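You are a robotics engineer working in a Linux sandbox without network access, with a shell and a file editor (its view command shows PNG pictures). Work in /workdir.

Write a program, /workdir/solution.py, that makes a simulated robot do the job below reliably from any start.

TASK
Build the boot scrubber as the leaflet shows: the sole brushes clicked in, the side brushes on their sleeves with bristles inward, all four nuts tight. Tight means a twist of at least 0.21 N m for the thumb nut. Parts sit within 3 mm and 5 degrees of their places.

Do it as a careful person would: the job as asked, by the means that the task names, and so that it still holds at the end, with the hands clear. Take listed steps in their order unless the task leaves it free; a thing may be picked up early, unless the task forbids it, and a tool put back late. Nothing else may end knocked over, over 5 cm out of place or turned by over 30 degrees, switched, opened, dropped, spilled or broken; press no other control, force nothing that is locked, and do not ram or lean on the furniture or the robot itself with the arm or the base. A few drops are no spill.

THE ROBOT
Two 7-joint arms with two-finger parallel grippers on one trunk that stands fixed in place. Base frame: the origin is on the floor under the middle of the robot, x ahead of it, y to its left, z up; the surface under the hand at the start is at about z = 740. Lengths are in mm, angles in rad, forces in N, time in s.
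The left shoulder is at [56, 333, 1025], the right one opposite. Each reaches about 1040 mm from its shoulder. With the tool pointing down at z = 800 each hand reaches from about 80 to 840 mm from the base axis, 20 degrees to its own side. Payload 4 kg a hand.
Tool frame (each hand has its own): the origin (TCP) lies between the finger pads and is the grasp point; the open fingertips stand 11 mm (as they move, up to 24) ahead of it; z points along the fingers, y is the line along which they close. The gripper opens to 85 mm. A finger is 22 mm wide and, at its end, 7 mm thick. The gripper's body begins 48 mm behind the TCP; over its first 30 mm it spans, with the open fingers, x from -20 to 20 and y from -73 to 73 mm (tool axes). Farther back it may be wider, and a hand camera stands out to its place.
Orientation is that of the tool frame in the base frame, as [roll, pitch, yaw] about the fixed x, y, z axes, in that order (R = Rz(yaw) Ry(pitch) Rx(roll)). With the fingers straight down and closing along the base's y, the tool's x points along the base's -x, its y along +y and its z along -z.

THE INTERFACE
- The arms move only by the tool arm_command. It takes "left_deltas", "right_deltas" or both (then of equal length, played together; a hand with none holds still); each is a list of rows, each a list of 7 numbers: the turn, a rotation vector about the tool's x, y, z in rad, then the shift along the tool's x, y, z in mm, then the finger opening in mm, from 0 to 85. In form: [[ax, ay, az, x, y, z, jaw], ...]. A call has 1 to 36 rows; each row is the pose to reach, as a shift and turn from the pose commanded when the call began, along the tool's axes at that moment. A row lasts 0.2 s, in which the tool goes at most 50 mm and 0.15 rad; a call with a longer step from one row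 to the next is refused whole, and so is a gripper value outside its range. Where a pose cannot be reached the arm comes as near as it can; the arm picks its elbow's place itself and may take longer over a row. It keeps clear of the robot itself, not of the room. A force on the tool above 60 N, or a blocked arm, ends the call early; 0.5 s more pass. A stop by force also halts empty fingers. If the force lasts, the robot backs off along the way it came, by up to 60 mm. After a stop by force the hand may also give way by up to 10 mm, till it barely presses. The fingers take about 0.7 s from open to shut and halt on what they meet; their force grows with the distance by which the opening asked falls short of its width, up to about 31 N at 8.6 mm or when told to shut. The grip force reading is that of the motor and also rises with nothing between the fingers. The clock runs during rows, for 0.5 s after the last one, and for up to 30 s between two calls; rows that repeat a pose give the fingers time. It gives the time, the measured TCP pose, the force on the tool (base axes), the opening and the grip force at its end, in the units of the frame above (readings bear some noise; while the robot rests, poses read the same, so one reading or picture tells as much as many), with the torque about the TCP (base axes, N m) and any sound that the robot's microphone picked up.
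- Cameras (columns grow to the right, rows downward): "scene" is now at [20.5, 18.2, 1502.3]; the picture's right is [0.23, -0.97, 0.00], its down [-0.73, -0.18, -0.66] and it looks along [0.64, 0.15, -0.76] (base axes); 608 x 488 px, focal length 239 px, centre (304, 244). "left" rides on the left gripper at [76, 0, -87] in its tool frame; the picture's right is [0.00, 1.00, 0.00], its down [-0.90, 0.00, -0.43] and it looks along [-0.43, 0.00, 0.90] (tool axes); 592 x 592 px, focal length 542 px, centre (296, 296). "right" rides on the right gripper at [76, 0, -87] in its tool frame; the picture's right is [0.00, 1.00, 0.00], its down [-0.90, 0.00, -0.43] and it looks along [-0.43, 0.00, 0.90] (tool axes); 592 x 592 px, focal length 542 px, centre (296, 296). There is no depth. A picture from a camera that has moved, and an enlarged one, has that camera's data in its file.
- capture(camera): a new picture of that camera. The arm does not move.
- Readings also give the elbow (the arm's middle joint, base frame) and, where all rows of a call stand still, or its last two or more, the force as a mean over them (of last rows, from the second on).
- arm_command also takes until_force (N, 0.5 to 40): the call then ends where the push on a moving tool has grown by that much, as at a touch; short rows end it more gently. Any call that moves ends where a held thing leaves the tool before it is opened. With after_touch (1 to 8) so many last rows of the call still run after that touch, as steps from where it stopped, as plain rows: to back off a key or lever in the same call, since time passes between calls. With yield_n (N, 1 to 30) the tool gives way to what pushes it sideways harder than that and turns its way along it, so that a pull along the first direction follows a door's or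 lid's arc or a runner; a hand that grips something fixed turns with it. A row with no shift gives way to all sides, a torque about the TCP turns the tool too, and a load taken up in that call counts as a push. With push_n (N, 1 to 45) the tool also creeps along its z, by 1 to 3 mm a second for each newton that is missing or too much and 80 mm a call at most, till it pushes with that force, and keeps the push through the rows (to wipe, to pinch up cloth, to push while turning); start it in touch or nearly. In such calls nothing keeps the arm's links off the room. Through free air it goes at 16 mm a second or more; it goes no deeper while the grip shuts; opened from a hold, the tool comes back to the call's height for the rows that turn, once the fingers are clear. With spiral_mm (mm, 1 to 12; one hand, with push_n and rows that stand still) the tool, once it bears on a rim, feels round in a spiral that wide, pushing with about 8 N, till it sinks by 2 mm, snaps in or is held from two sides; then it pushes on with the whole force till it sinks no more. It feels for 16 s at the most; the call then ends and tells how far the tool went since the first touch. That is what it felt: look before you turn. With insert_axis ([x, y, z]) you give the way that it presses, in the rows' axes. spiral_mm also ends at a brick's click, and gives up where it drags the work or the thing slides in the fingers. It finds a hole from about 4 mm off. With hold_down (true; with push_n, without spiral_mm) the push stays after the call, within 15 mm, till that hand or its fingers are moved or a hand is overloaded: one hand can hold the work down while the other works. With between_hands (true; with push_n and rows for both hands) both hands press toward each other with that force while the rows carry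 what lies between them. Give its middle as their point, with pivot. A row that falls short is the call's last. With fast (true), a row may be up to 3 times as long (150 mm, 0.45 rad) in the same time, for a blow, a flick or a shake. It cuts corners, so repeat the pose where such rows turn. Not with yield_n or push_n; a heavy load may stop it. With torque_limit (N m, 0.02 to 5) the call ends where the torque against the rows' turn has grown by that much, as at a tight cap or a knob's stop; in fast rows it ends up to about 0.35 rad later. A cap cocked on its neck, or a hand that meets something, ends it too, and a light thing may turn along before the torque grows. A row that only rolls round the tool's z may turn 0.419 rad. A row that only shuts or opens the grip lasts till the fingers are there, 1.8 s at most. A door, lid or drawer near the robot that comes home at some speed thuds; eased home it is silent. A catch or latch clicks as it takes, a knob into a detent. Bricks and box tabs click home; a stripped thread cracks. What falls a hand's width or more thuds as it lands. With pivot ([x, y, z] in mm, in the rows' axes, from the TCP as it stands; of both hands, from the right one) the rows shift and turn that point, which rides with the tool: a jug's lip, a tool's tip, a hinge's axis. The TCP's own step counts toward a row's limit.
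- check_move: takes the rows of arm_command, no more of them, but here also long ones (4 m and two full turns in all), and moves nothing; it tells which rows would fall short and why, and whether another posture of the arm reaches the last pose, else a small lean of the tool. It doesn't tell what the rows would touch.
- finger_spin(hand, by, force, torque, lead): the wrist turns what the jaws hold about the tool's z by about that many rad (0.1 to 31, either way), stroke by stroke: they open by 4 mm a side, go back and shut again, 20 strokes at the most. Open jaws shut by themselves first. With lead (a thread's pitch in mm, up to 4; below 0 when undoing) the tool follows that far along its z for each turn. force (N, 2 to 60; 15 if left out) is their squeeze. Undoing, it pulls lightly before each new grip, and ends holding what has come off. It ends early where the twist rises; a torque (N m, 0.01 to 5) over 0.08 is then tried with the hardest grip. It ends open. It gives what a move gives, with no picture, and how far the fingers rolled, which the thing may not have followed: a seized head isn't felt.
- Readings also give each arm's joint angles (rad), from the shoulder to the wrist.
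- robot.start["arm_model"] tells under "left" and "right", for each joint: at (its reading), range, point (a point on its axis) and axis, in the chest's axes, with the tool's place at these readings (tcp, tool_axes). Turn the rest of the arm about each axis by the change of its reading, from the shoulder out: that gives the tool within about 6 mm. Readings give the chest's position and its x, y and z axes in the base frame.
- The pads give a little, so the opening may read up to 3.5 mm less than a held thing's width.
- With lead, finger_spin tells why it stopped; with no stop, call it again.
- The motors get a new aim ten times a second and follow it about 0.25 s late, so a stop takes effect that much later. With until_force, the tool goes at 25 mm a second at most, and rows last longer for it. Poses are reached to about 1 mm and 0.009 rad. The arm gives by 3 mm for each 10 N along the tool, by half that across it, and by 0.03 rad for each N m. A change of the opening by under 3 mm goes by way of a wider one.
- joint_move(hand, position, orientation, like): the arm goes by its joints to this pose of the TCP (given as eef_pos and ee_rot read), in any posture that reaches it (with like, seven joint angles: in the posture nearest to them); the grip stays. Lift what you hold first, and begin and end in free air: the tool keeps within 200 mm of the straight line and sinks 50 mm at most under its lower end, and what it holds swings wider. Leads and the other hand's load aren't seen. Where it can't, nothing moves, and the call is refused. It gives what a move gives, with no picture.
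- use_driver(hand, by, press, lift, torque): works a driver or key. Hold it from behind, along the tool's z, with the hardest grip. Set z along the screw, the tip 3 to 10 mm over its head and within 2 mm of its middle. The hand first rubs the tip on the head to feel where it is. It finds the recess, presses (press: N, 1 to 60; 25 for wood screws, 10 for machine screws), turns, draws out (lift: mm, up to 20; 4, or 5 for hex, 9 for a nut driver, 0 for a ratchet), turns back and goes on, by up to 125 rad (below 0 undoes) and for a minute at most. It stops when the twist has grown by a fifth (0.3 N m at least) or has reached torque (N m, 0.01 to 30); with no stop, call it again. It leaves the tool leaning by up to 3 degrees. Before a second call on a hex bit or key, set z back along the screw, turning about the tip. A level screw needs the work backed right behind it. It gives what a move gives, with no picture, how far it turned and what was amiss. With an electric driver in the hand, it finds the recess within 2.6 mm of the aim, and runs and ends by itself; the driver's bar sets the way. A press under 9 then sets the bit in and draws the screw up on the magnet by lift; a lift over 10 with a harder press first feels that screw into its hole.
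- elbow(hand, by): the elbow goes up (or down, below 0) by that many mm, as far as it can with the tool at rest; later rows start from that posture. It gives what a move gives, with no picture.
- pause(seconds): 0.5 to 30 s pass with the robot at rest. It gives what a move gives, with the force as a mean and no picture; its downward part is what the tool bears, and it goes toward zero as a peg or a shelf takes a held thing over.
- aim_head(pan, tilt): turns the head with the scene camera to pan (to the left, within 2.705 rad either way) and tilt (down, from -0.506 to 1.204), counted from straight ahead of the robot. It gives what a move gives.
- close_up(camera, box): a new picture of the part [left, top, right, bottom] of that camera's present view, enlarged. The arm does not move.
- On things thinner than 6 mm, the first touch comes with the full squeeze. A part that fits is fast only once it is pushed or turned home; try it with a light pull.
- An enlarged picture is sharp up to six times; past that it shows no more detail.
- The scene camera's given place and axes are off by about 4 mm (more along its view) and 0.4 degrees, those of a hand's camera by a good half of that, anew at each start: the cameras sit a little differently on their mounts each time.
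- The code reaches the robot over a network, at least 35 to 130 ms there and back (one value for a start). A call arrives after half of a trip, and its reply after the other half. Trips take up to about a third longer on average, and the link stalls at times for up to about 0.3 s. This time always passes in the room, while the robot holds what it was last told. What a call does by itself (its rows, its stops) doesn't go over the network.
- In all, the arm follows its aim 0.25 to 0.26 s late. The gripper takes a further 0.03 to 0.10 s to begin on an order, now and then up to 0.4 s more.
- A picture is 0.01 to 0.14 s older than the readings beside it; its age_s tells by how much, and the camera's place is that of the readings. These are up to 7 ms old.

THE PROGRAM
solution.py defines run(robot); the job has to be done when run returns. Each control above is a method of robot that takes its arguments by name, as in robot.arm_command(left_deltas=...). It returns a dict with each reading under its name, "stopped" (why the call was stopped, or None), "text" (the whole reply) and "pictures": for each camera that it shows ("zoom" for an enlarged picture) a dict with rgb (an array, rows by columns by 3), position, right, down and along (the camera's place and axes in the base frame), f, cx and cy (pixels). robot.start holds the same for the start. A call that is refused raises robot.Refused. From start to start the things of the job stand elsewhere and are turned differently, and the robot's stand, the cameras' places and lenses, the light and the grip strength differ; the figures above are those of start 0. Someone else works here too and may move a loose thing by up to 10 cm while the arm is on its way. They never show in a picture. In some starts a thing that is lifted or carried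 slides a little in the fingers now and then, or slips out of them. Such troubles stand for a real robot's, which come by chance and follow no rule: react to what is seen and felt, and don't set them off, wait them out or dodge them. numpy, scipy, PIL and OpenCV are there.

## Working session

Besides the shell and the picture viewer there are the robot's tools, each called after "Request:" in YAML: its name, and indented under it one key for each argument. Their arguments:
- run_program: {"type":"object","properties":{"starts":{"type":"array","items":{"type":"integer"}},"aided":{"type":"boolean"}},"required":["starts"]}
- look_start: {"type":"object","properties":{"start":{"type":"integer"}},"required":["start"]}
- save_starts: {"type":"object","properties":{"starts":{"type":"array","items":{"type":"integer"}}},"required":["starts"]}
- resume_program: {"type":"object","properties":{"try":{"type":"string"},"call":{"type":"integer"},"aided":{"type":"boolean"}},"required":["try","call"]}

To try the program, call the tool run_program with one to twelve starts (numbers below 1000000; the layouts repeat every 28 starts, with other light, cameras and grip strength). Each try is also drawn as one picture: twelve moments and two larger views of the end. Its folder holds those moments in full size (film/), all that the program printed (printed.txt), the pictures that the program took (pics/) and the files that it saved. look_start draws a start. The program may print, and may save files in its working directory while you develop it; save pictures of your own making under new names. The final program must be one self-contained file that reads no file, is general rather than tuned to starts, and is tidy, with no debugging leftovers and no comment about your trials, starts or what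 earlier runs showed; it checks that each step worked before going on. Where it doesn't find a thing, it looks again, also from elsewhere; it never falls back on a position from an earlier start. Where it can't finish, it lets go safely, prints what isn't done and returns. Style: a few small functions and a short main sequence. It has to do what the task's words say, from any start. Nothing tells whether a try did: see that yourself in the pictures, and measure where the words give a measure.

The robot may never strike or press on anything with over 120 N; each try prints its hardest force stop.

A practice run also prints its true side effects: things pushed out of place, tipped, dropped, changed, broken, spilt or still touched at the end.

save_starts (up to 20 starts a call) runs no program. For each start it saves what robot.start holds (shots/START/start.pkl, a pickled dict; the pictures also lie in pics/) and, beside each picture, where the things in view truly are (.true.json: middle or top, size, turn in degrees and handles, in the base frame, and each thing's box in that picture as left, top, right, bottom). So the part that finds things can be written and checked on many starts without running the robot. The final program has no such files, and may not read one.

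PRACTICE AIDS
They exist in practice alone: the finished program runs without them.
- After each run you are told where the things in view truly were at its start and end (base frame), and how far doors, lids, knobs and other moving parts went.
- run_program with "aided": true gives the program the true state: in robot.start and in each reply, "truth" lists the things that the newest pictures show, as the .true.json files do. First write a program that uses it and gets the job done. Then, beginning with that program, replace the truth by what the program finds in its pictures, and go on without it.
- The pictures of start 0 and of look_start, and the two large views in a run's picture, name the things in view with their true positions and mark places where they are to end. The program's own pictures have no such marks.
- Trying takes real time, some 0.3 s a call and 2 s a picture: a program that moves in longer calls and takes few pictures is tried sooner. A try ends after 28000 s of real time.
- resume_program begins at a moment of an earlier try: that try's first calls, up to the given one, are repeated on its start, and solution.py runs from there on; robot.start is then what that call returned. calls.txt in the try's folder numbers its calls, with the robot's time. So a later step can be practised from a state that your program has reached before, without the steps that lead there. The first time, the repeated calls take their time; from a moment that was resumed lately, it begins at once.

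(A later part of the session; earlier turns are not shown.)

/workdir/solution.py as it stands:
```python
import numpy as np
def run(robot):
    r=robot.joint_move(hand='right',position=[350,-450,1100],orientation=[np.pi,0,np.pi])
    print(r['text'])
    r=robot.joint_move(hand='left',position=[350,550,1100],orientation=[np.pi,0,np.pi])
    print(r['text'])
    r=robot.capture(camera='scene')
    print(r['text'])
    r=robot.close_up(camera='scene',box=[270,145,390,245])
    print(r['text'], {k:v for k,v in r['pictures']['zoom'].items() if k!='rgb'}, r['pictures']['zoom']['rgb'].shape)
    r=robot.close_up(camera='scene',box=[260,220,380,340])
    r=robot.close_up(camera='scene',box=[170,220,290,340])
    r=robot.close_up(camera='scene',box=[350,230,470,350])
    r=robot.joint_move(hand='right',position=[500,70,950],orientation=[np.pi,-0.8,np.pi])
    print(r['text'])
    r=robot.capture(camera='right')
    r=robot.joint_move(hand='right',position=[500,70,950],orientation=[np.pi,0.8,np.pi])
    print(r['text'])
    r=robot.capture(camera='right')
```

View /workdir/runs/004_start0/pics/005_zoom.png

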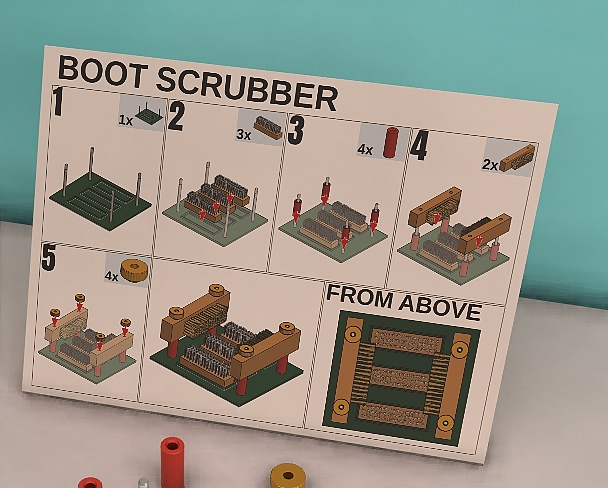

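View /workdir/runs/004_start0/pics/007_zoom.png

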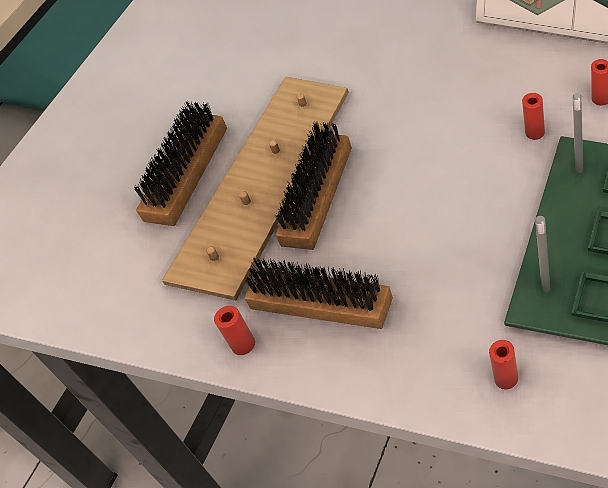

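View /workdir/runs/004_start0/film.png

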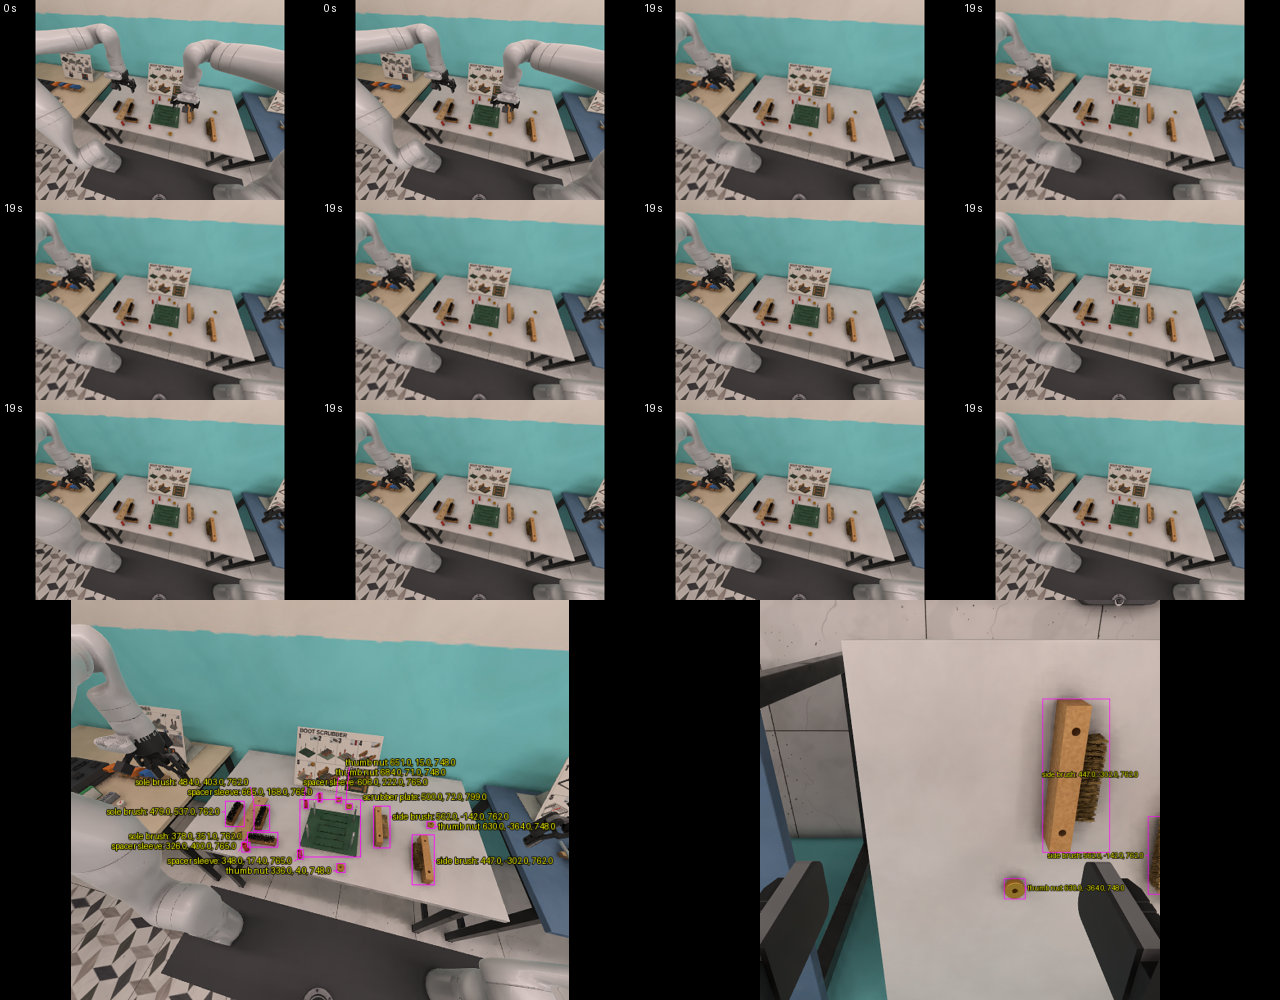

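```bash
cd /workdir; cat > mont.py <<'E'
import pickle,json,numpy as np,cv2
def proj(p,X):
    d=np.array(X,float)-p['position']; z=d@p['along']
    return np.stack([p['cx']+p['f']*(d@p['right'])/z,p['cy']+p['f']*(d@p['down'])/z],-1)
for g in range(2):
  ims=[]
  for s in range(14*g,14*g+14):
    st=pickle.load(open(f'shots/{s}/start.pkl','rb'))
    p=st['pictures']['scene']
    xs,ys=np.meshgrid(np.linspace(1050,230,246),np.linspace(800,-800,480),indexing='ij')
    uv=proj(p,np.stack([xs,ys,np.full_like(xs,745)],-1)).astype(np.float32)
    im=cv2.remap(p['rgb'],uv[...,0],uv[...,1],cv2.INTER_CUBIC)
    cv2.putText(im,str(s),(5,20),0,0.7,(255,255,0),2)
    ims.append(im)
  ims.append(ims[0]*0)
  M=np.vstack([np.hstack(ims[i:i+3]) for i in range(0,15,3)])
  cv2.imwrite(f'pics/m{g}.png',M[...,::-1])
E
python3 mont.py
```

```text
(no output)
```

View /workdir/pics/m0.png

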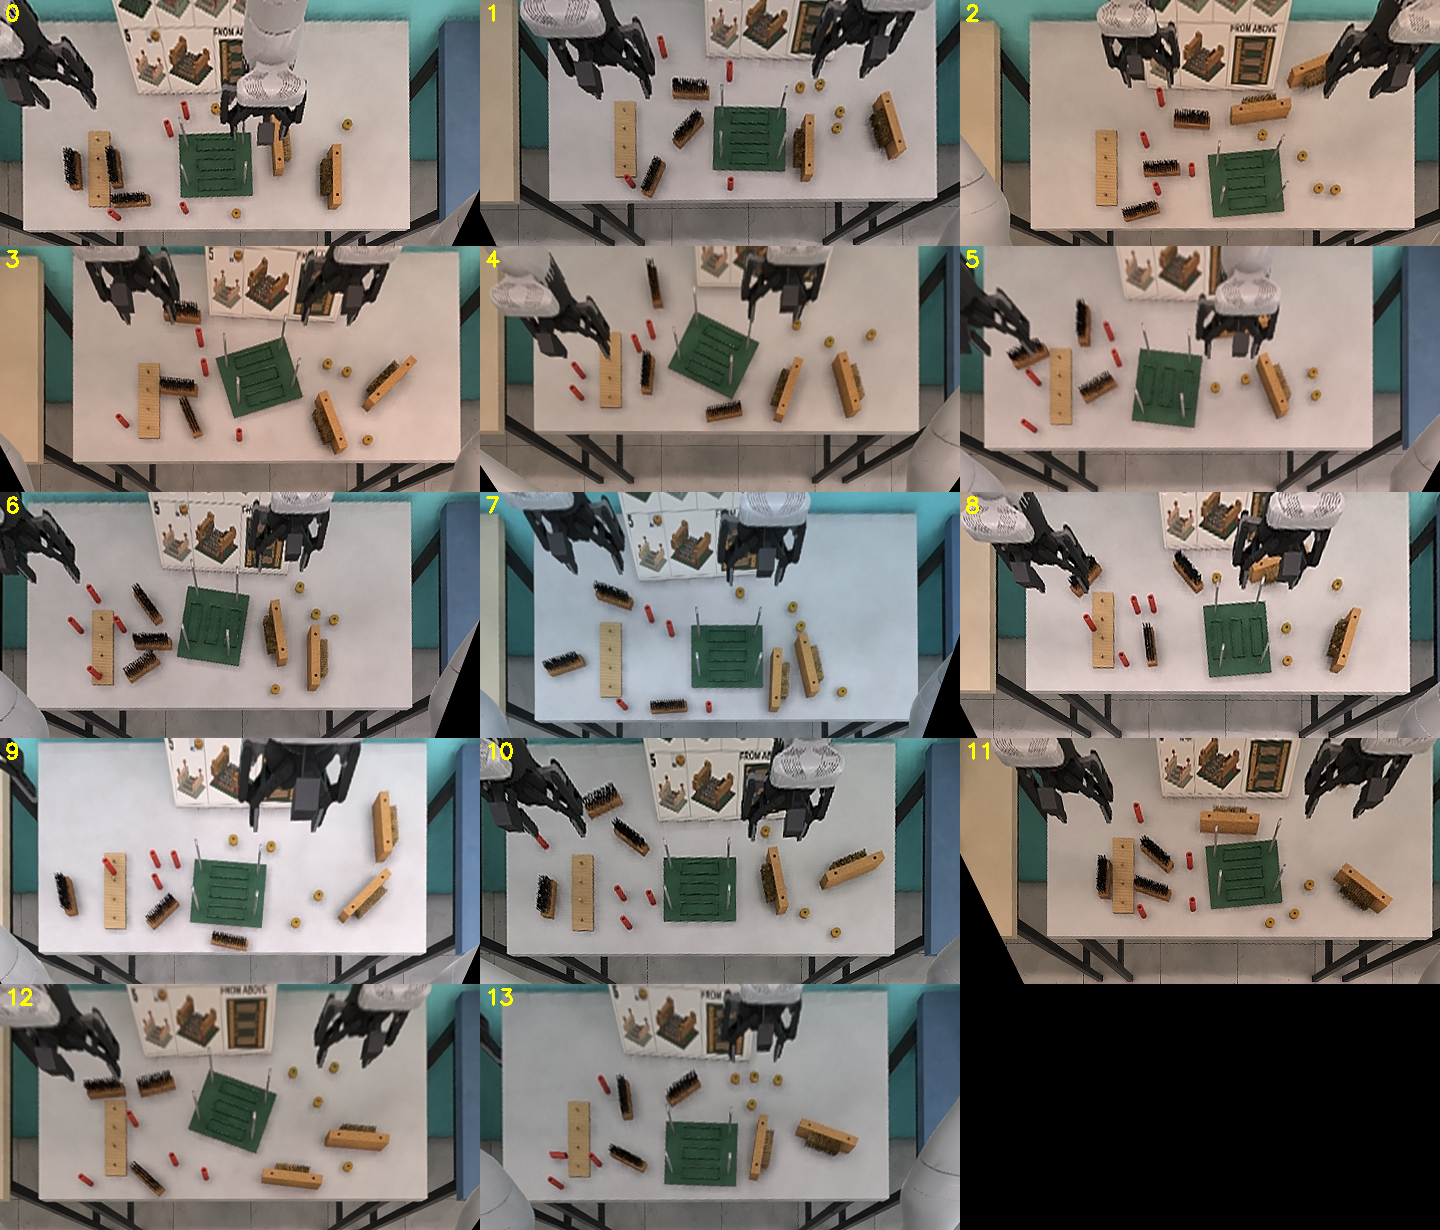

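View /workdir/pics/m1.png

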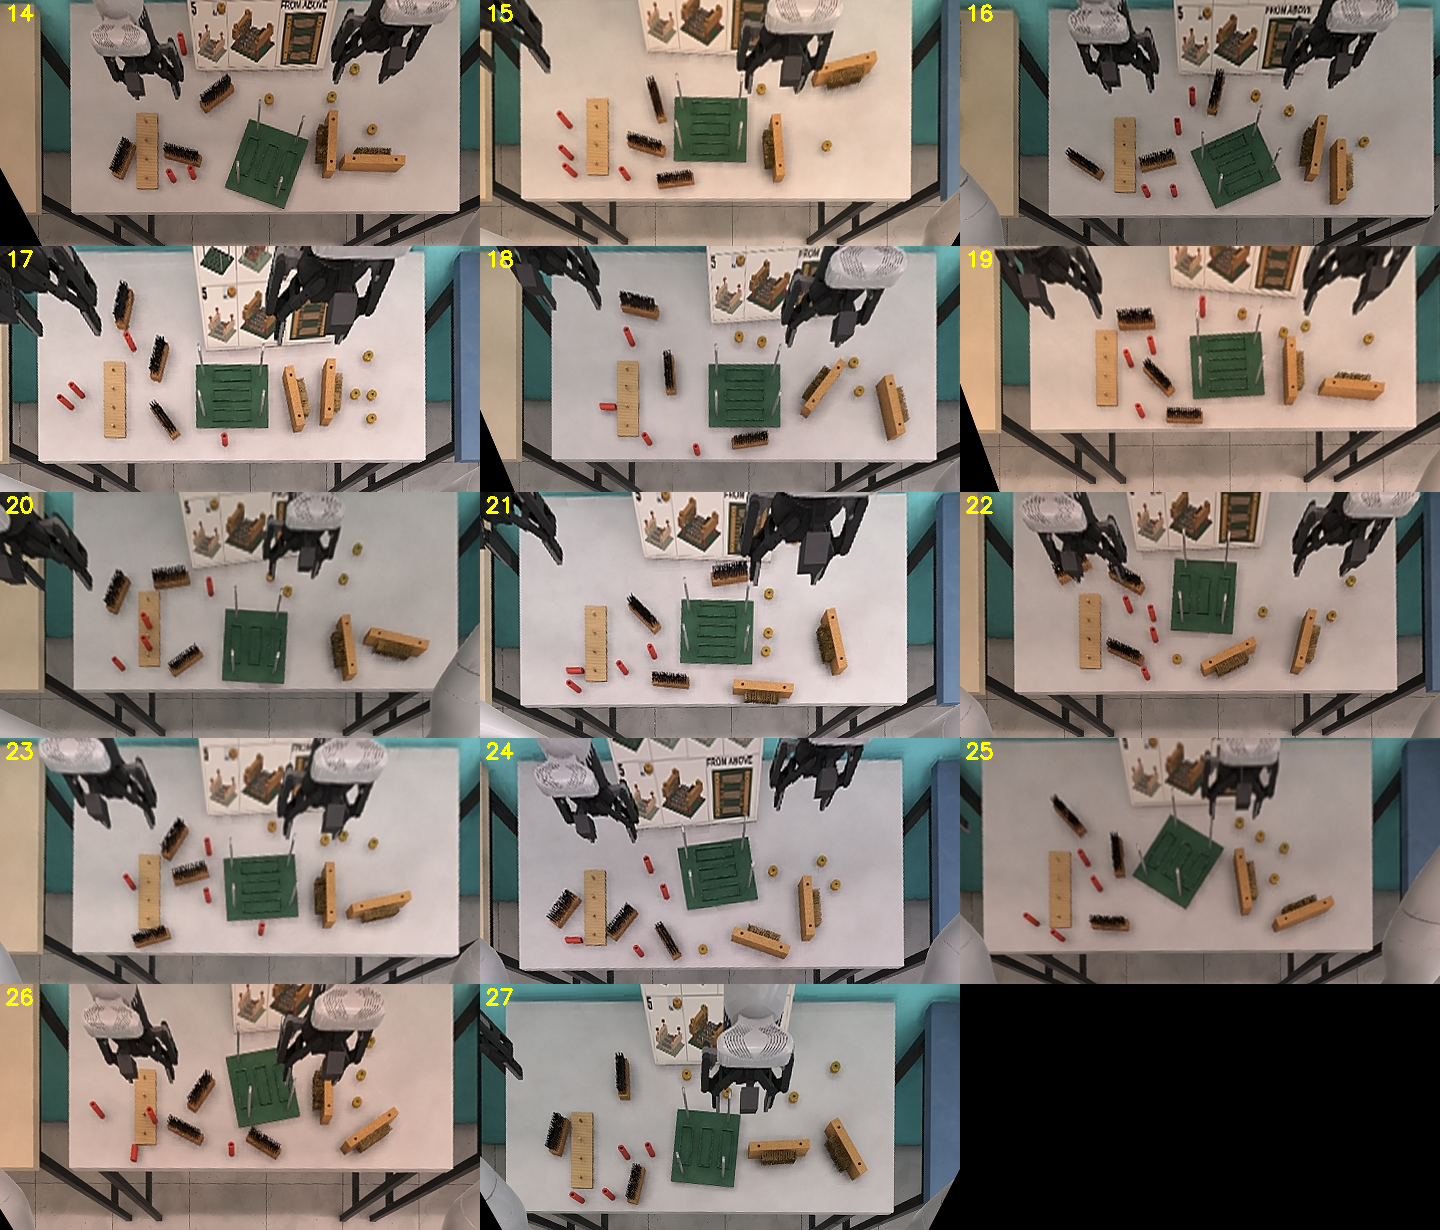

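```bash
cd /workdir; mkdir -p dev; cat > dev/lib0.py <<'E'
import numpy as np, cv2, pickle
from scipy.spatial.transform import Rotation as Rot
R0=np.diag([-1.,1,-1])
def Rz(a): return Rot.from_rotvec([0,0,a]).as_matrix()
def Ry(a): return Rot.from_rotvec([0,a,0]).as_matrix()
def down(phi,lean=0): return Rz(phi)@R0@Ry(lean)
class Arm:
    def __init__(s,robot,name,st):
        s.robot=robot; s.name=name; s.st=st; s.jaw=85; s.phi=0
    @property
    def pos(s): return np.array(s.st['r'][s.name+'_eef_pos'],float)
    @property
    def R(s): return Rot.from_euler('xyz',s.st['r'][s.name+'_ee_rot']).as_matrix()
    def get(s,k): return s.st['r'][s.name+'_'+k]
    def cmd(s,rows,**kw):
        r=s.robot.arm_command(**{s.name+'_deltas':[list(map(float,x)) for x in rows]},**kw); s.st['r']=r
        return r
    def rows(s,pos,phi,lean=0,jaw=None,step=45):
        if jaw is not None: s.jaw=jaw
        p0,Rc=s.pos,s.R
        pos=np.array(pos,float)
        y=Rc[:,1]; ph0=np.arctan2(-y[0],y[1]); ph0+=2*np.pi*np.round((s.phi-ph0)/(2*np.pi))
        E=Rot.from_matrix(down(ph0).T@Rc).as_rotvec()
        T=np.array([0,lean,0.])
        n=int(max(1,np.ceil(np.linalg.norm(pos-p0)/step),np.ceil(np.hypot(phi-ph0,np.linalg.norm(T-E))/0.135)))
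        out=[]
        for i in range(1,n+1):
            t=i/n
            R=down(ph0+t*(phi-ph0))@Rot.from_rotvec(E+t*(T-E)).as_matrix()
            out.append([*Rot.from_matrix(Rc.T@R).as_rotvec(),*(Rc.T@(pos-p0)*t),s.jaw])
        return out,ph0
    def go(s,pos,phi=None,lean=0,jaw=None,step=45,**kw):
        if phi is None: phi=s.phi
        while True:
            rows,ph0=s.rows(pos,phi,lean,jaw,step)
            n=len(rows)
            if n<=20:
                r=s.cmd(rows,**kw); s.phi=phi; return r
            r=s.cmd(rows[:20],**kw); s.phi=ph0+(phi-ph0)*20/n
            if r['stopped']: return r
    def grip(s,jaw):
        s.jaw=jaw; return s.cmd([[0,0,0,0,0,0,jaw]])
    def show(s,tag=''):
        r=s.st['r']; n=s.name
        print(tag,'t',r['clock'],'p',r[n+'_eef_pos'],'rot',r[n+'_ee_rot'],'F',r[n+'_contact_force'],'T',r[n+'_torque'],'w',r[n+'_width'],r[n+'_finger_force'],'q',r[n+'_joint angles'],'stop',r['stopped'],
          [l for l in r['text'].split('\n') if not l.startswith(('left_','right_','clock','chest','head'))])
LOG=[]
def snap(robot,st,cam,tag,box=None):
    r=robot.capture(camera=cam) if box is None else robot.close_up(camera=cam,box=box)
    p=r['pictures'][cam if box is None else 'zoom']
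    LOG.append(dict(tag=tag,cam=cam,pic=p,read={k:v for k,v in st['r'].items() if k!='pictures'},truth=r.get('truth')))
    pickle.dump(LOG[-1],open(f'snap_{len(LOG):03d}_{tag}.pkl','wb'))
    return p
E
cat > dev/e1.py <<'E'
def run(robot):
    st={'r':robot.start}
    L,Rr=Arm(robot,'left',st),Arm(robot,'right',st)
    r=Rr.go([380,-300,1050],0); Rr.show(); print(r.keys(), list(r.get('pictures',{}).keys()))
    for phi in [0,1.57,3.14,4.71]:
        L.go([500,72,1000],phi); L.show('plate')
        snap(robot,st,'left',f'plateL')
    L.go([500,72,900],3.14); L.show('plate'); snap(robot,st,'left',f'plateL')
    L.go([500,72,900],1.57); L.show('plate'); snap(robot,st,'left',f'plateL')
    L.go([500,72,900],0); L.show('plate'); snap(robot,st,'left',f'plateL')
    L.go([484,403,900],0); L.show('sole'); snap(robot,st,'left',f'sole')
    L.go([378,351,850],0); L.show('sole'); snap(robot,st,'left',f'sole')
    L.go([378,351,850],1.64); L.show('sole'); snap(robot,st,'left',f'sole')
    L.go([348,174,900],0); 
    L.go([348,174,840],0); L.show('sleeve'); snap(robot,st,'left',f'sleeve')
    L.go([348,174,1000],0);
    L.go([400,400,1000],0);
    for phi in [0,-1.57,-3.14,-4.71]:
        Rr.go([500,72,1000],phi); Rr.show('plate')
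        snap(robot,st,'right',f'plateR')
    Rr.go([447,-302,900],-3.14); Rr.show(); snap(robot,st,'right',f'side')
    Rr.go([447,-302,900],-1.57); Rr.show(); snap(robot,st,'right',f'side')
    Rr.go([447,-302,900],0); Rr.show(); snap(robot,st,'right',f'side')
    Rr.go([336,4,900],0); Rr.go([336,4,810],0); Rr.show(); snap(robot,st,'right',f'nut')
    Rr.go([336,4,1000],0);
    Rr.go([450,-150,1000],0); 
    L.go([450,200,1100],0); L.go([450,200,1100],1.57); L.show()
    Rr.go([450,-150,1100],0,0); 
    Rr.go([450,-100,1120],0.7,0); Rr.show()
    Rr.go([450,-100,1180],1.2,-1.0); Rr.show()
    for jaw in [85,40,20,0]:
        L.grip(jaw); L.show('jaw'); snap(robot,st,'right',f'grip{jaw}'); snap(robot,st,'left',f'own{jaw}')
    L.go([450,200,1100],0); snap(robot,st,'right',f'grip')
    L.grip(85); snap(robot,st,'right',f'grip')
E
cat dev/lib0.py dev/e1.py > solution.py
```

```text
(no output)
```

Request:
run_program:
  starts: [0]
  aided: true

```text
start 0: the program ran to its end; ended at 86 s after 66 calls; force stops 0; side effects: none; picture: runs/005_start0/film.png
truly, at the start (base frame, mm): scrubber plate middle [500.0, 72.0, 799.0], turned -88.0 degrees; side brush middle [562.0, -142.0, 762.0], turned -176.0 degrees; side brush middle [447.0, -302.0, 762.0], turned 0.0 degrees; spacer sleeve middle [348.0, 174.0, 765.0], turned 147.0 degrees; spacer sleeve middle [665.0, 168.0, 765.0], turned 142.0 degrees; spacer sleeve middle [326.0, 400.0, 765.0], turned 125.0 degrees; spacer sleeve middle [606.0, 222.0, 765.0], turned 77.0 degrees; sole brush middle [378.0, 351.0, 762.0], turned 94.0 degrees; sole brush middle [484.0, 403.0, 762.0], turned -174.0 degrees; sole brush middle [479.0, 537.0, 762.0], turned 4.0 degrees; thumb nut middle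 [336.0, 4.0, 748.0], turned 37.0 degrees; thumb nut middle [684.0, 71.0, 748.0], turned -142.0 degrees; thumb nut middle [630.0, -364.0, 748.0], turned 35.0 degrees; thumb nut middle [651.0, 15.0, 748.0], turned -16.0 degrees
truly, at the end (base frame, mm): scrubber plate middle [500.0, 72.0, 799.0], turned -88.0 degrees; side brush middle [562.0, -142.0, 762.0], turned -176.0 degrees; side brush middle [447.0, -302.0, 762.0], turned 0.0 degrees; spacer sleeve middle [348.0, 174.0, 765.0], turned 147.0 degrees; spacer sleeve middle [665.0, 168.0, 765.0], turned 142.0 degrees; spacer sleeve middle [326.0, 400.0, 765.0], turned 125.0 degrees; spacer sleeve middle [606.0, 222.0, 765.0], turned 77.0 degrees; sole brush middle [378.0, 351.0, 762.0], turned 94.0 degrees; sole brush middle [484.0, 403.0, 762.0], turned -174.0 degrees; sole brush middle [479.0, 537.0, 762.0], turned 4.0 degrees; thumb nut middle [358.0, 79.0, 748.0], turned 30.0 degrees; thumb nut middle [684.0, 71.0, 748.0], turned -142.0 degrees; thumb nut middle [630.0, -364.0, 748.0], turned 35.0 degrees; thumb nut middle [651.0, 15.0, 748.0], turned -16.0 degrees
ight joints allow a turn about the tool's z of: [4.189, -4.363]"]
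 t 55.7 p [447.0, -302.5, 900.5] rot [3.141, 0.004, 1.569] F [0.4, -0.5, -0.1] T [0.0, 0.03, 0.02] w 85.1 0.0 q [0.129, 0.367, 0.077, 1.925, -0.033, 0.852, 1.534] stop None ["right joints allow a turn about the tool's z of: [5.76, -2.793]"]
 t 58.9 p [446.9, -302.4, 900.1] rot [-3.141, -0.002, -3.136] F [0.3, -0.2, -0.4] T [0.0, -0.01, -0.04] w 85.1 0.0 q [-0.161, 0.393, -0.304, 1.913, 0.152, 0.86, 2.925] stop None ["right joints allow a turn about the tool's z of: [6.283, -1.222]"]
 t 62.6 p [337.1, 5.4, 809.0] rot [3.134, -0.002, -3.142] F [0.7, -0.3, 0.2] T [0.0, 0.03, 0.01] w 85.1 0.1 q [0.665, 0.644, -0.304, 1.866, 0.283, 0.672, 2.007] stop None ["right joints allow a turn about the tool's z of: [6.283, -1.745]"]
 t 70.6 p [450.7, 199.5, 1101.1] rot [-3.138, 0.0, -1.569] F [0.4, -1.2, 0.1] T [0.02, -0.02, 0.01] w 85.3 0.1 q [-0.401, 0.422, -1.121, 1.388, 0.38, 1.559, 0.883] stop None ["left joints allow a turn about the tool's z of: [2.793, -4.189]"]
 t 73.7 p [451.9, -100.0, 1119.4] rot [3.138, 0.004, -2.442] F [0.6, -0.5, 0.0] T [0.02, -0.02, -0.01] w 85.1 0.0 q [0.061, 0.436, -0.789, 1.19, 0.302, 1.628, 3.06] stop None ["right joints allow a turn about the tool's z of: [6.283, 0.0]"]
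 t 76.3 p [448.6, -100.3, 1180.5] rot [3.138, 1.0, -1.942] F [1.3, -0.6, -0.7] T [0.01, 0.0, -0.02] w 85.1 0.1 q [-0.908, 1.052, -2.192, 1.873, 0.915, 0.915, 3.065] stop None ["right joints allow a turn about the tool's z of: [6.283, -0.175]"]
jaw t 77.1 p [451.0, 199.9, 1101.0] rot [-3.136, 0.0, -1.571] F [1.0, -0.1, 1.3] T [-0.02, 0.02, 0.0] w 85.3 0.0 q [-0.403, 0.422, -1.122, 1.389, 0.38, 1.559, 0.885] stop None ["left joints allow a turn about the tool's z of: [2.793, -4.189]"]
jaw t 78.5 p [451.0, 199.9, 1101.0] rot [-3.136, 0.0, -1.571] F [-0.3, 0.2, 0.4] T [0.01, 0.0, -0.01] w 40.0 0.0 q [-0.403, 0.422, -1.122, 1.389, 0.38, 1.559, 0.885] stop None ["left joints allow a turn about the tool's z of: [2.793, -4.189]"]
jaw t 79.7 p [451.0, 199.9, 1101.0] rot [-3.136, 0.0, -1.571] F [-0.3, 0.5, -0.4] T [0.0, -0.02, 0.03] w 20.0 0.1 q [-0.403, 0.422, -1.122, 1.389, 0.38, 1.559, 0.885] stop None ["left joints allow a turn about the tool's z of: [2.793, -4.189]"]
jaw t 80.9 p [451.0, 199.9, 1101.0] rot [-3.136, 0.0, -1.571] F [-0.2, -0.1, -0.3] T [0.01, 0.03, 0.03] w 0.0 23.8 q [-0.403, 0.422, -1.122, 1.389, 0.38, 1.559, 0.885] stop None ["left joints allow a turn about the tool's z of: [2.793, -4.189]"]
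```

```bash
cd /workdir; cut -c1-330 runs/005_start0/printed.txt | head -20; ls runs/005_start0 runs/005_start0/pics | tr '\n' ' '; cat > dev/util.py <<'E'
import pickle,glob,numpy as np,cv2,json
def load(run): return [pickle.load(open(f,'rb')) for f in sorted(glob.glob(f'/workdir/runs/{run}/snap_*.pkl'))]
def proj(p,X):
    d=np.array(X,float)-p['position']; z=d@p['along']
    return np.stack([p['cx']+p['f']*(d@p['right'])/z,p['cy']+p['f']*(d@p['down'])/z],-1)
def ray(p,uv):
    uv=np.array(uv,float)
    return p['along']+((uv[...,0:1]-p['cx'])*p['right']+(uv[...,1:2]-p['cy'])*p['down'])/p['f']
def onz(p,uv,z):
    d=ray(p,uv); return p['position']+d*((z-p['position'][2])/d[...,2:3])
def sheet(ims,name,cols=3,scale=1):
    ims=[cv2.resize(i,None,fx=scale,fy=scale,interpolation=cv2.INTER_AREA if scale<1 else cv2.INTER_CUBIC) if scale!=1 else i for i in ims]
    h=max(i.shape[0] for i in ims); w=max(i.shape[1] for i in ims)
    rows=(len(ims)+cols-1)//cols
    M=np.zeros((rows*h,cols*w,3),np.uint8)
    for k,i in enumerate(ims): M[k//cols*h:k//cols*h+i.shape[0],k%cols*w:k%cols*w+i.shape[1]]=i
    cv2.imwrite(f'/workdir/pics/{name}.png',M[...,::-1])
E
cd dev; python3 -c "
from util import *
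S=load('005_start0')
print([(i,s['tag']) for i,s in enumerate(S)])
sheet([S[i]['pic']['rgb'] for i in [0,1,4,6,9,10]],'a')
sheet([S[i]['pic']['rgb'] for i in [16,17,19,23,24,27]],'b')
print(S[0]['truth'])
"
```

```text
 t 2.2 p [380.3, -300.1, 1049.5] rot [3.14, 0.0, -3.141] F [0.3, 0.0, 0.4] T [-0.01, -0.02, 0.0] w 85.1 0.0 q [0.147, 0.044, 0.063, 1.803, -0.005, 1.293, 3.06] stop None ["right joints allow a turn about the tool's z of: [6.109, 0.0]"]
dict_keys(['stopped', 'text', 'clock', 'left_eef_pos', 'left_ee_rot', 'left_contact_force', 'left_torque', 'left_width', 'left_finger_force', 'left_joint angles', 'left_elbow', 'right_eef_pos', 'right_ee_rot', 'right_contact_force', 'right_torque', 'right_width', 'right_finger_force', 'right_joint angles', 'right_elbow', "right 
plate t 4.2 p [500.0, 71.1, 999.4] rot [3.138, -0.002, -3.14] F [0.2, -0.6, 0.4] T [-0.03, 0.04, 0.0] w 85.3 0.1 q [-0.019, 0.773, -1.141, 1.29, 0.691, 1.494, 2.089] stop None ["left joints allow a turn about the tool's z of: [1.222, -5.76]"]
plate t 7.3 p [500.1, 72.5, 1000.5] rot [-3.14, -0.005, -1.57] F [0.4, -0.4, -1.0] T [0.0, -0.01, 0.02] w 85.3 0.1 q [0.096, 0.632, -0.791, 1.306, 0.44, 1.375, 0.703] stop None ["left joints allow a turn about the tool's z of: [2.793, -4.189]"]
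plate t 10.4 p [499.8, 72.3, 1000.3] rot [3.141, 0.002, -0.005] F [-1.0, -0.1, 0.7] T [-0.02, 0.01, 0.02] w 85.3 0.0 q [0.29, 0.55, -0.41, 1.309, 0.215, 1.326, -0.691] stop None ["left joints allow a turn about the tool's z of: [4.363, -2.618]"]
plate t 13.5 p [500.6, 71.9, 999.8] rot [3.14, 0.0, 1.572] F [-0.6, 0.3, 1.2] T [-0.02, -0.02, 0.01] w 85.3 0.1 q [0.518, 0.515, -0.017, 1.319, 0.01, 1.307, -2.107] stop None ["left joints allow a turn about the tool's z of: [5.934, -1.047]"]
plate t 16.6 p [499.3, 72.3, 898.8] rot [-3.136, 0.004, -0.01] F [0.3, -0.7, -0.9] T [0.01, -0.01, 0.01] w 85.3 0.1 q [0.284, 0.653, -0.412, 1.487, 0.284, 1.066, -0.749] stop None ["left joints allow a turn about the tool's z of: [4.363, -3.316]"]
plate t 19.7 p [500.6, 72.0, 901.6] rot [-3.14, -0.003, -1.569] F [-0.4, -0.7, 0.1] T [0.0, -0.02, 0.02] w 85.3 0.1 q [0.077, 0.75, -0.805, 1.48, 0.567, 1.148, 0.59] stop None ["left joints allow a turn about the tool's z of: [2.793, -4.887]"]
plate t 22.9 p [499.6, 72.4, 899.3] rot [-3.138, 0.002, 3.138] F [-0.2, -0.6, -0.6] T [-0.03, 0.01, 0.01] w 85.3 0.0 q [-0.058, 0.92, -1.171, 1.482, 0.86, 1.309, 1.953] stop None ["left joints allow a turn about the tool's z of: [1.222, -6.283]"]
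sole t 25.2 p [482.8, 401.1, 900.0] rot [-3.14, 0.002, -3.136] F [0.0, -1.1, 0.0] T [-0.01, 0.01, -0.04] w 85.3 0.0 q [-0.913, 0.864, -1.319, 1.766, 0.888, 1.251, 2.487] stop None ["left joints allow a turn about the tool's z of: [0.873, -6.283]"]
sole t 26.5 p [378.1, 352.6, 850.3] rot [3.133, 0.0, 3.142] F [0.5, -0.2, -0.1] T [0.0, 0.02, 0.0] w 85.3 0.0 q [-0.925, 0.787, -1.323, 2.175, 0.963, 1.004, 2.176] stop None ["left joints allow a turn about the tool's z of: [1.222, -6.283]"]
sole t 29.8 p [377.6, 350.3, 850.7] rot [-3.141, 0.002, -1.503] F [0.0, -0.3, -0.2] T [0.01, -0.01, 0.02] w 85.3 0.0 q [-0.742, 0.522, -0.913, 2.18, 0.634, 0.73, 0.901] stop None ["left joints allow a turn about the tool's z of: [2.793, -5.934]"]
sleeve t 34.1 p [347.4, 174.3, 839.7] rot [-3.138, -0.002, -3.14] F [-0.5, -0.1, 1.1] T [-0.01, 0.02, 0.01] w 85.3 0.0 q [-0.328, 0.775, -1.241, 2.164, 0.955, 0.939, 1.651] stop None ["left joints allow a turn about the tool's z of: [1.745, -6.283]"]
plate t 39.8 p [499.2, 72.1, 1001.5] rot [-3.138, 0.0, 3.141] F [0.6, 0.0, 0.2] T [-0.01, 0.02, 0.03] w 85.1 0.0 q [0.71, 0.74, -0.072, 0.911, 0.051, 1.494, 2.374] stop None ["right joints allow a turn about the tool's z of: [5.934, -0.873]"]
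plate t 42.9 p [500.7, 71.3, 999.6] rot [-3.14, 0.0, 1.567] F [-0.4, -1.0, 0.2] T [0.0, 0.0, 0.01] w 85.1 0.0 q [0.843, 0.74, 0.253, 0.925, -0.171, 1.494, 0.927] stop None ["right joints allow a turn about the tool's z of: [4.363, -2.443]"]
plate t 46.1 p [499.6, 71.7, 998.6] rot [-3.135, 0.0, 0.004] F [-0.2, -0.1, 0.1] T [-0.03, 0.05, 0.01] w 85.1 0.1 q [0.986, 0.766, 0.602, 0.951, -0.412, 1.52, -0.501] stop None ["right joints allow a turn about the tool's z of: [2.793, -4.014]"]
plate t 49.3 p [499.9, 72.5, 1001.3] rot [-3.141, 0.0, -1.564] F [0.4, 1.0, -0.2] T [0.01, -0.02, -0.03] w 85.1 0.0 q [1.089, 0.833, 0.911, 0.935, -0.625, 1.604, -1.963] stop None ["right joints allow a turn about the tool's z of: [1.222, -5.585]"]
 t 52.5 p [446.5, -301.7, 900.2] rot [-3.14, -0.002, 0.002] F [1.0, 0.7, 0.0] T [-0.01, 0.05, 0.01] w 85.1 0.0 q [0.436, 0.387, 0.489, 1.939, -0.236, 0.871, 0.176] stop None ["right joints allow a turn about the tool's z of: [4.189, -4.363]"]
 t 55.7 p [447.0, -302.5, 900.5] rot [3.141, 0.004, 1.569] F [0.4, -0.5, -0.1] T [0.0, 0.03, 0.02] w 85.1 0.0 q [0.129, 0.367, 0.077, 1.925, -0.033, 0.852, 1.534] stop None ["right joints allow a turn about the tool's z of: [5.76, -2.793]"]
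 t 58.9 p [446.9, -302.4, 900.1] rot [-3.141, -0.002, -3.136] F [0.3, -0.2, -0.4] T [0.0, -0.01, -0.04] w 85.1 0.0 q [-0.161, 0.393, -0.304, 1.913, 0.152, 0.86, 2.925] stop None ["right joints allow a turn about the tool's z of: [6.283, -1.222]"]
runs/005_start0: calls.txt film film.png pics printed.txt snap_001_plateL.pkl snap_002_plateL.pkl snap_003_plateL.pkl snap_004_plateL.pkl snap_005_plateL.pkl snap_006_plateL.pkl snap_007_plateL.pkl snap_008_sole.pkl snap_009_sole.pkl snap_010_sole.pkl snap_011_sleeve.pkl snap_012_plateR.pkl snap_013_plateR.pkl snap_014_plateR.pkl snap_015_plateR.pkl snap_016_side.pkl snap_017_side.pkl snap_018_side.pkl snap_019_nut.pkl snap_020_grip85.pkl snap_021_own85.pkl snap_022_grip40.pkl snap_023_own40.pkl snap_024_grip20.pkl snap_025_own20.pkl snap_026_grip0.pkl snap_027_own0.pkl snap_028_grip.pkl snap_029_grip.pkl solution.py  runs/005_start0/pics: 000_left.json 000_left.png 000_right.json 000_right.png 000_scene.json 000_scene.png 003_left.json 003_left.png 006_left.json 006_left.png 008_left.json 008_left.png 011_left.json 011_left.png 013_left.json 013_left.png 016_left.json 016_left.png 018_left.json 018_left.png 021_left.json 021_left.png 023_left.json 023_left.png 025_left.json 025_left.png 029_left.json 029_left.png 034_right.json 034_right.png 036_right.json 036_right.png 039_right.json 039_right.png 041_right.json 041_right.png 044_right.json 044_right.png 046_right.json 046_right.png 049_right.json 049_right.png 052_right.json 052_right.png 064_right.json 064_right.png 065_left.json 065_left.png 067_right.json 067_right.png 068_left.json 068_left.png 070_right.json 070_right.png 071_left.json 071_left.png 073_right.json 073_right.png 074_left.json 074_left.png 077_right.json 077_right.png 079_right.json 079_right.png [(0, 'plateL'),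 (1, 'plateL'), (2, 'plateL'), (3, 'plateL'), (4, 'plateL'), (5, 'plateL'), (6, 'plateL'), (7, 'sole'), (8, 'sole'), (9, 'sole'), (10, 'sleeve'), (11, 'plateR'), (12, 'plateR'), (13, 'plateR'), (14, 'plateR'), (15, 'side'), (16, 'side'), (17, 'side'), (18, 'nut'), (19, 'grip85'), (20, 'own85'), (21, 'grip40'), (22, 'own40'), (23, 'grip20'), (24, 'own20'), (25, 'grip0'), (26, 'own0'), (27, 'grip'), (28, 'grip')]
[{'name': 'scrubber plate', 'centre': [500.0, 72.0, 799.0], 'size': [240.0, 210.0, 119.0], 'yaw': -88.0, 'tilt': 0, 'foot_top_z': [740.0, 859.0]}, {'name': 'side brush', 'centre': [562.0, -142.0, 762.0], 'size': [190.0, 56.0, 44.0], 'yaw': -176.0, 'tilt': 0, 'foot_top_z': [740.0, 784.0]}, {'name': 'side brush', 'centre': [447.0, -302.0, 762.0], 'size': [190.0, 56.0, 44.0], 'yaw': 0.0, 'tilt': 0, 'foot_top_z': [740.0, 784.0]}, {'name': 'spacer sleeve', 'centre': [348.0, 174.0, 765.0], 'size': [20.0, 19.0, 50.0], 'yaw': 147.0, 'tilt': 0, 'foot_top_z': [740.0, 790.0]}, {'name': 'spacer sleeve', 'centre': [665.0, 168.0, 765.0], 'size': [20.0, 19.0, 50.0], 'yaw': 142.0, 'tilt': 0, 'foot_top_z': [740.0, 790.0]}, {'name': 'spacer sleeve', 'centre': [326.0, 400.0, 765.0], 'size': [20.0, 19.0, 50.0], 'yaw': 125.0, 'tilt': 0, 'foot_top_z': [740.0, 790.0]}, {'name': 'spacer sleeve', 'centre': [606.0, 222.0, 765.0], 'size': [20.0, 19.0, 50.0], 'yaw': 77.0, 'tilt': 0, 'foot_top_z': [740.0, 790.0]}, {'name': 'sole brush', 'centre': [378.0, 351.0, 762.0], 'size': [120.0, 32.0, 45.0], 'yaw': 94.0, 'tilt': 0, 'foot_top_z': [740.0, 785.0]}, {'name': 'sole brush', 'centre': [484.0, 403.0, 762.0], 'size': [120.0, 32.0, 45.0], 'yaw': -174.0, 'tilt': 0, 'foot_top_z': [740.0, 785.0]}, {'name': 'sole brush', 'centre': [479.0, 537.0, 762.0], 'size': [120.0, 32.0, 45.0], 'yaw': 4.0, 'tilt':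 0, 'foot_top_z': [740.0, 785.0]}, {'name': 'thumb nut', 'centre': [336.0, 4.0, 748.0], 'size': [30.0, 29.0, 16.0], 'yaw': 37.0, 'tilt': 0, 'foot_top_z': [740.0, 756.0]}, {'name': 'thumb nut', 'centre': [684.0, 71.0, 748.0], 'size': [30.0, 29.0, 16.0], 'yaw': -142.0, 'tilt': 0, 'foot_top_z': [740.0, 756.0]}, {'name': 'thumb nut', 'centre': [630.0, -364.0, 748.0], 'size': [30.0, 29.0, 16.0], 'yaw': 35.0, 'tilt': 0, 'foot_top_z': [740.0, 756.0]}, {'name': 'thumb nut', 'centre': [651.0, 15.0, 748.0], 'size': [30.0, 29.0, 16.0], 'yaw': -16.0, 'tilt': 0, 'foot_top_z': [740.0, 756.0]}, {'name': 'leaflet', 'centre': [838.0, 120.0, 873.0], 'size': [420.0, 193.0, 265.0], 'yaw': -89.0, 'tilt': 0, 'foot_top_z': [740.0, 1005.0]}]
```

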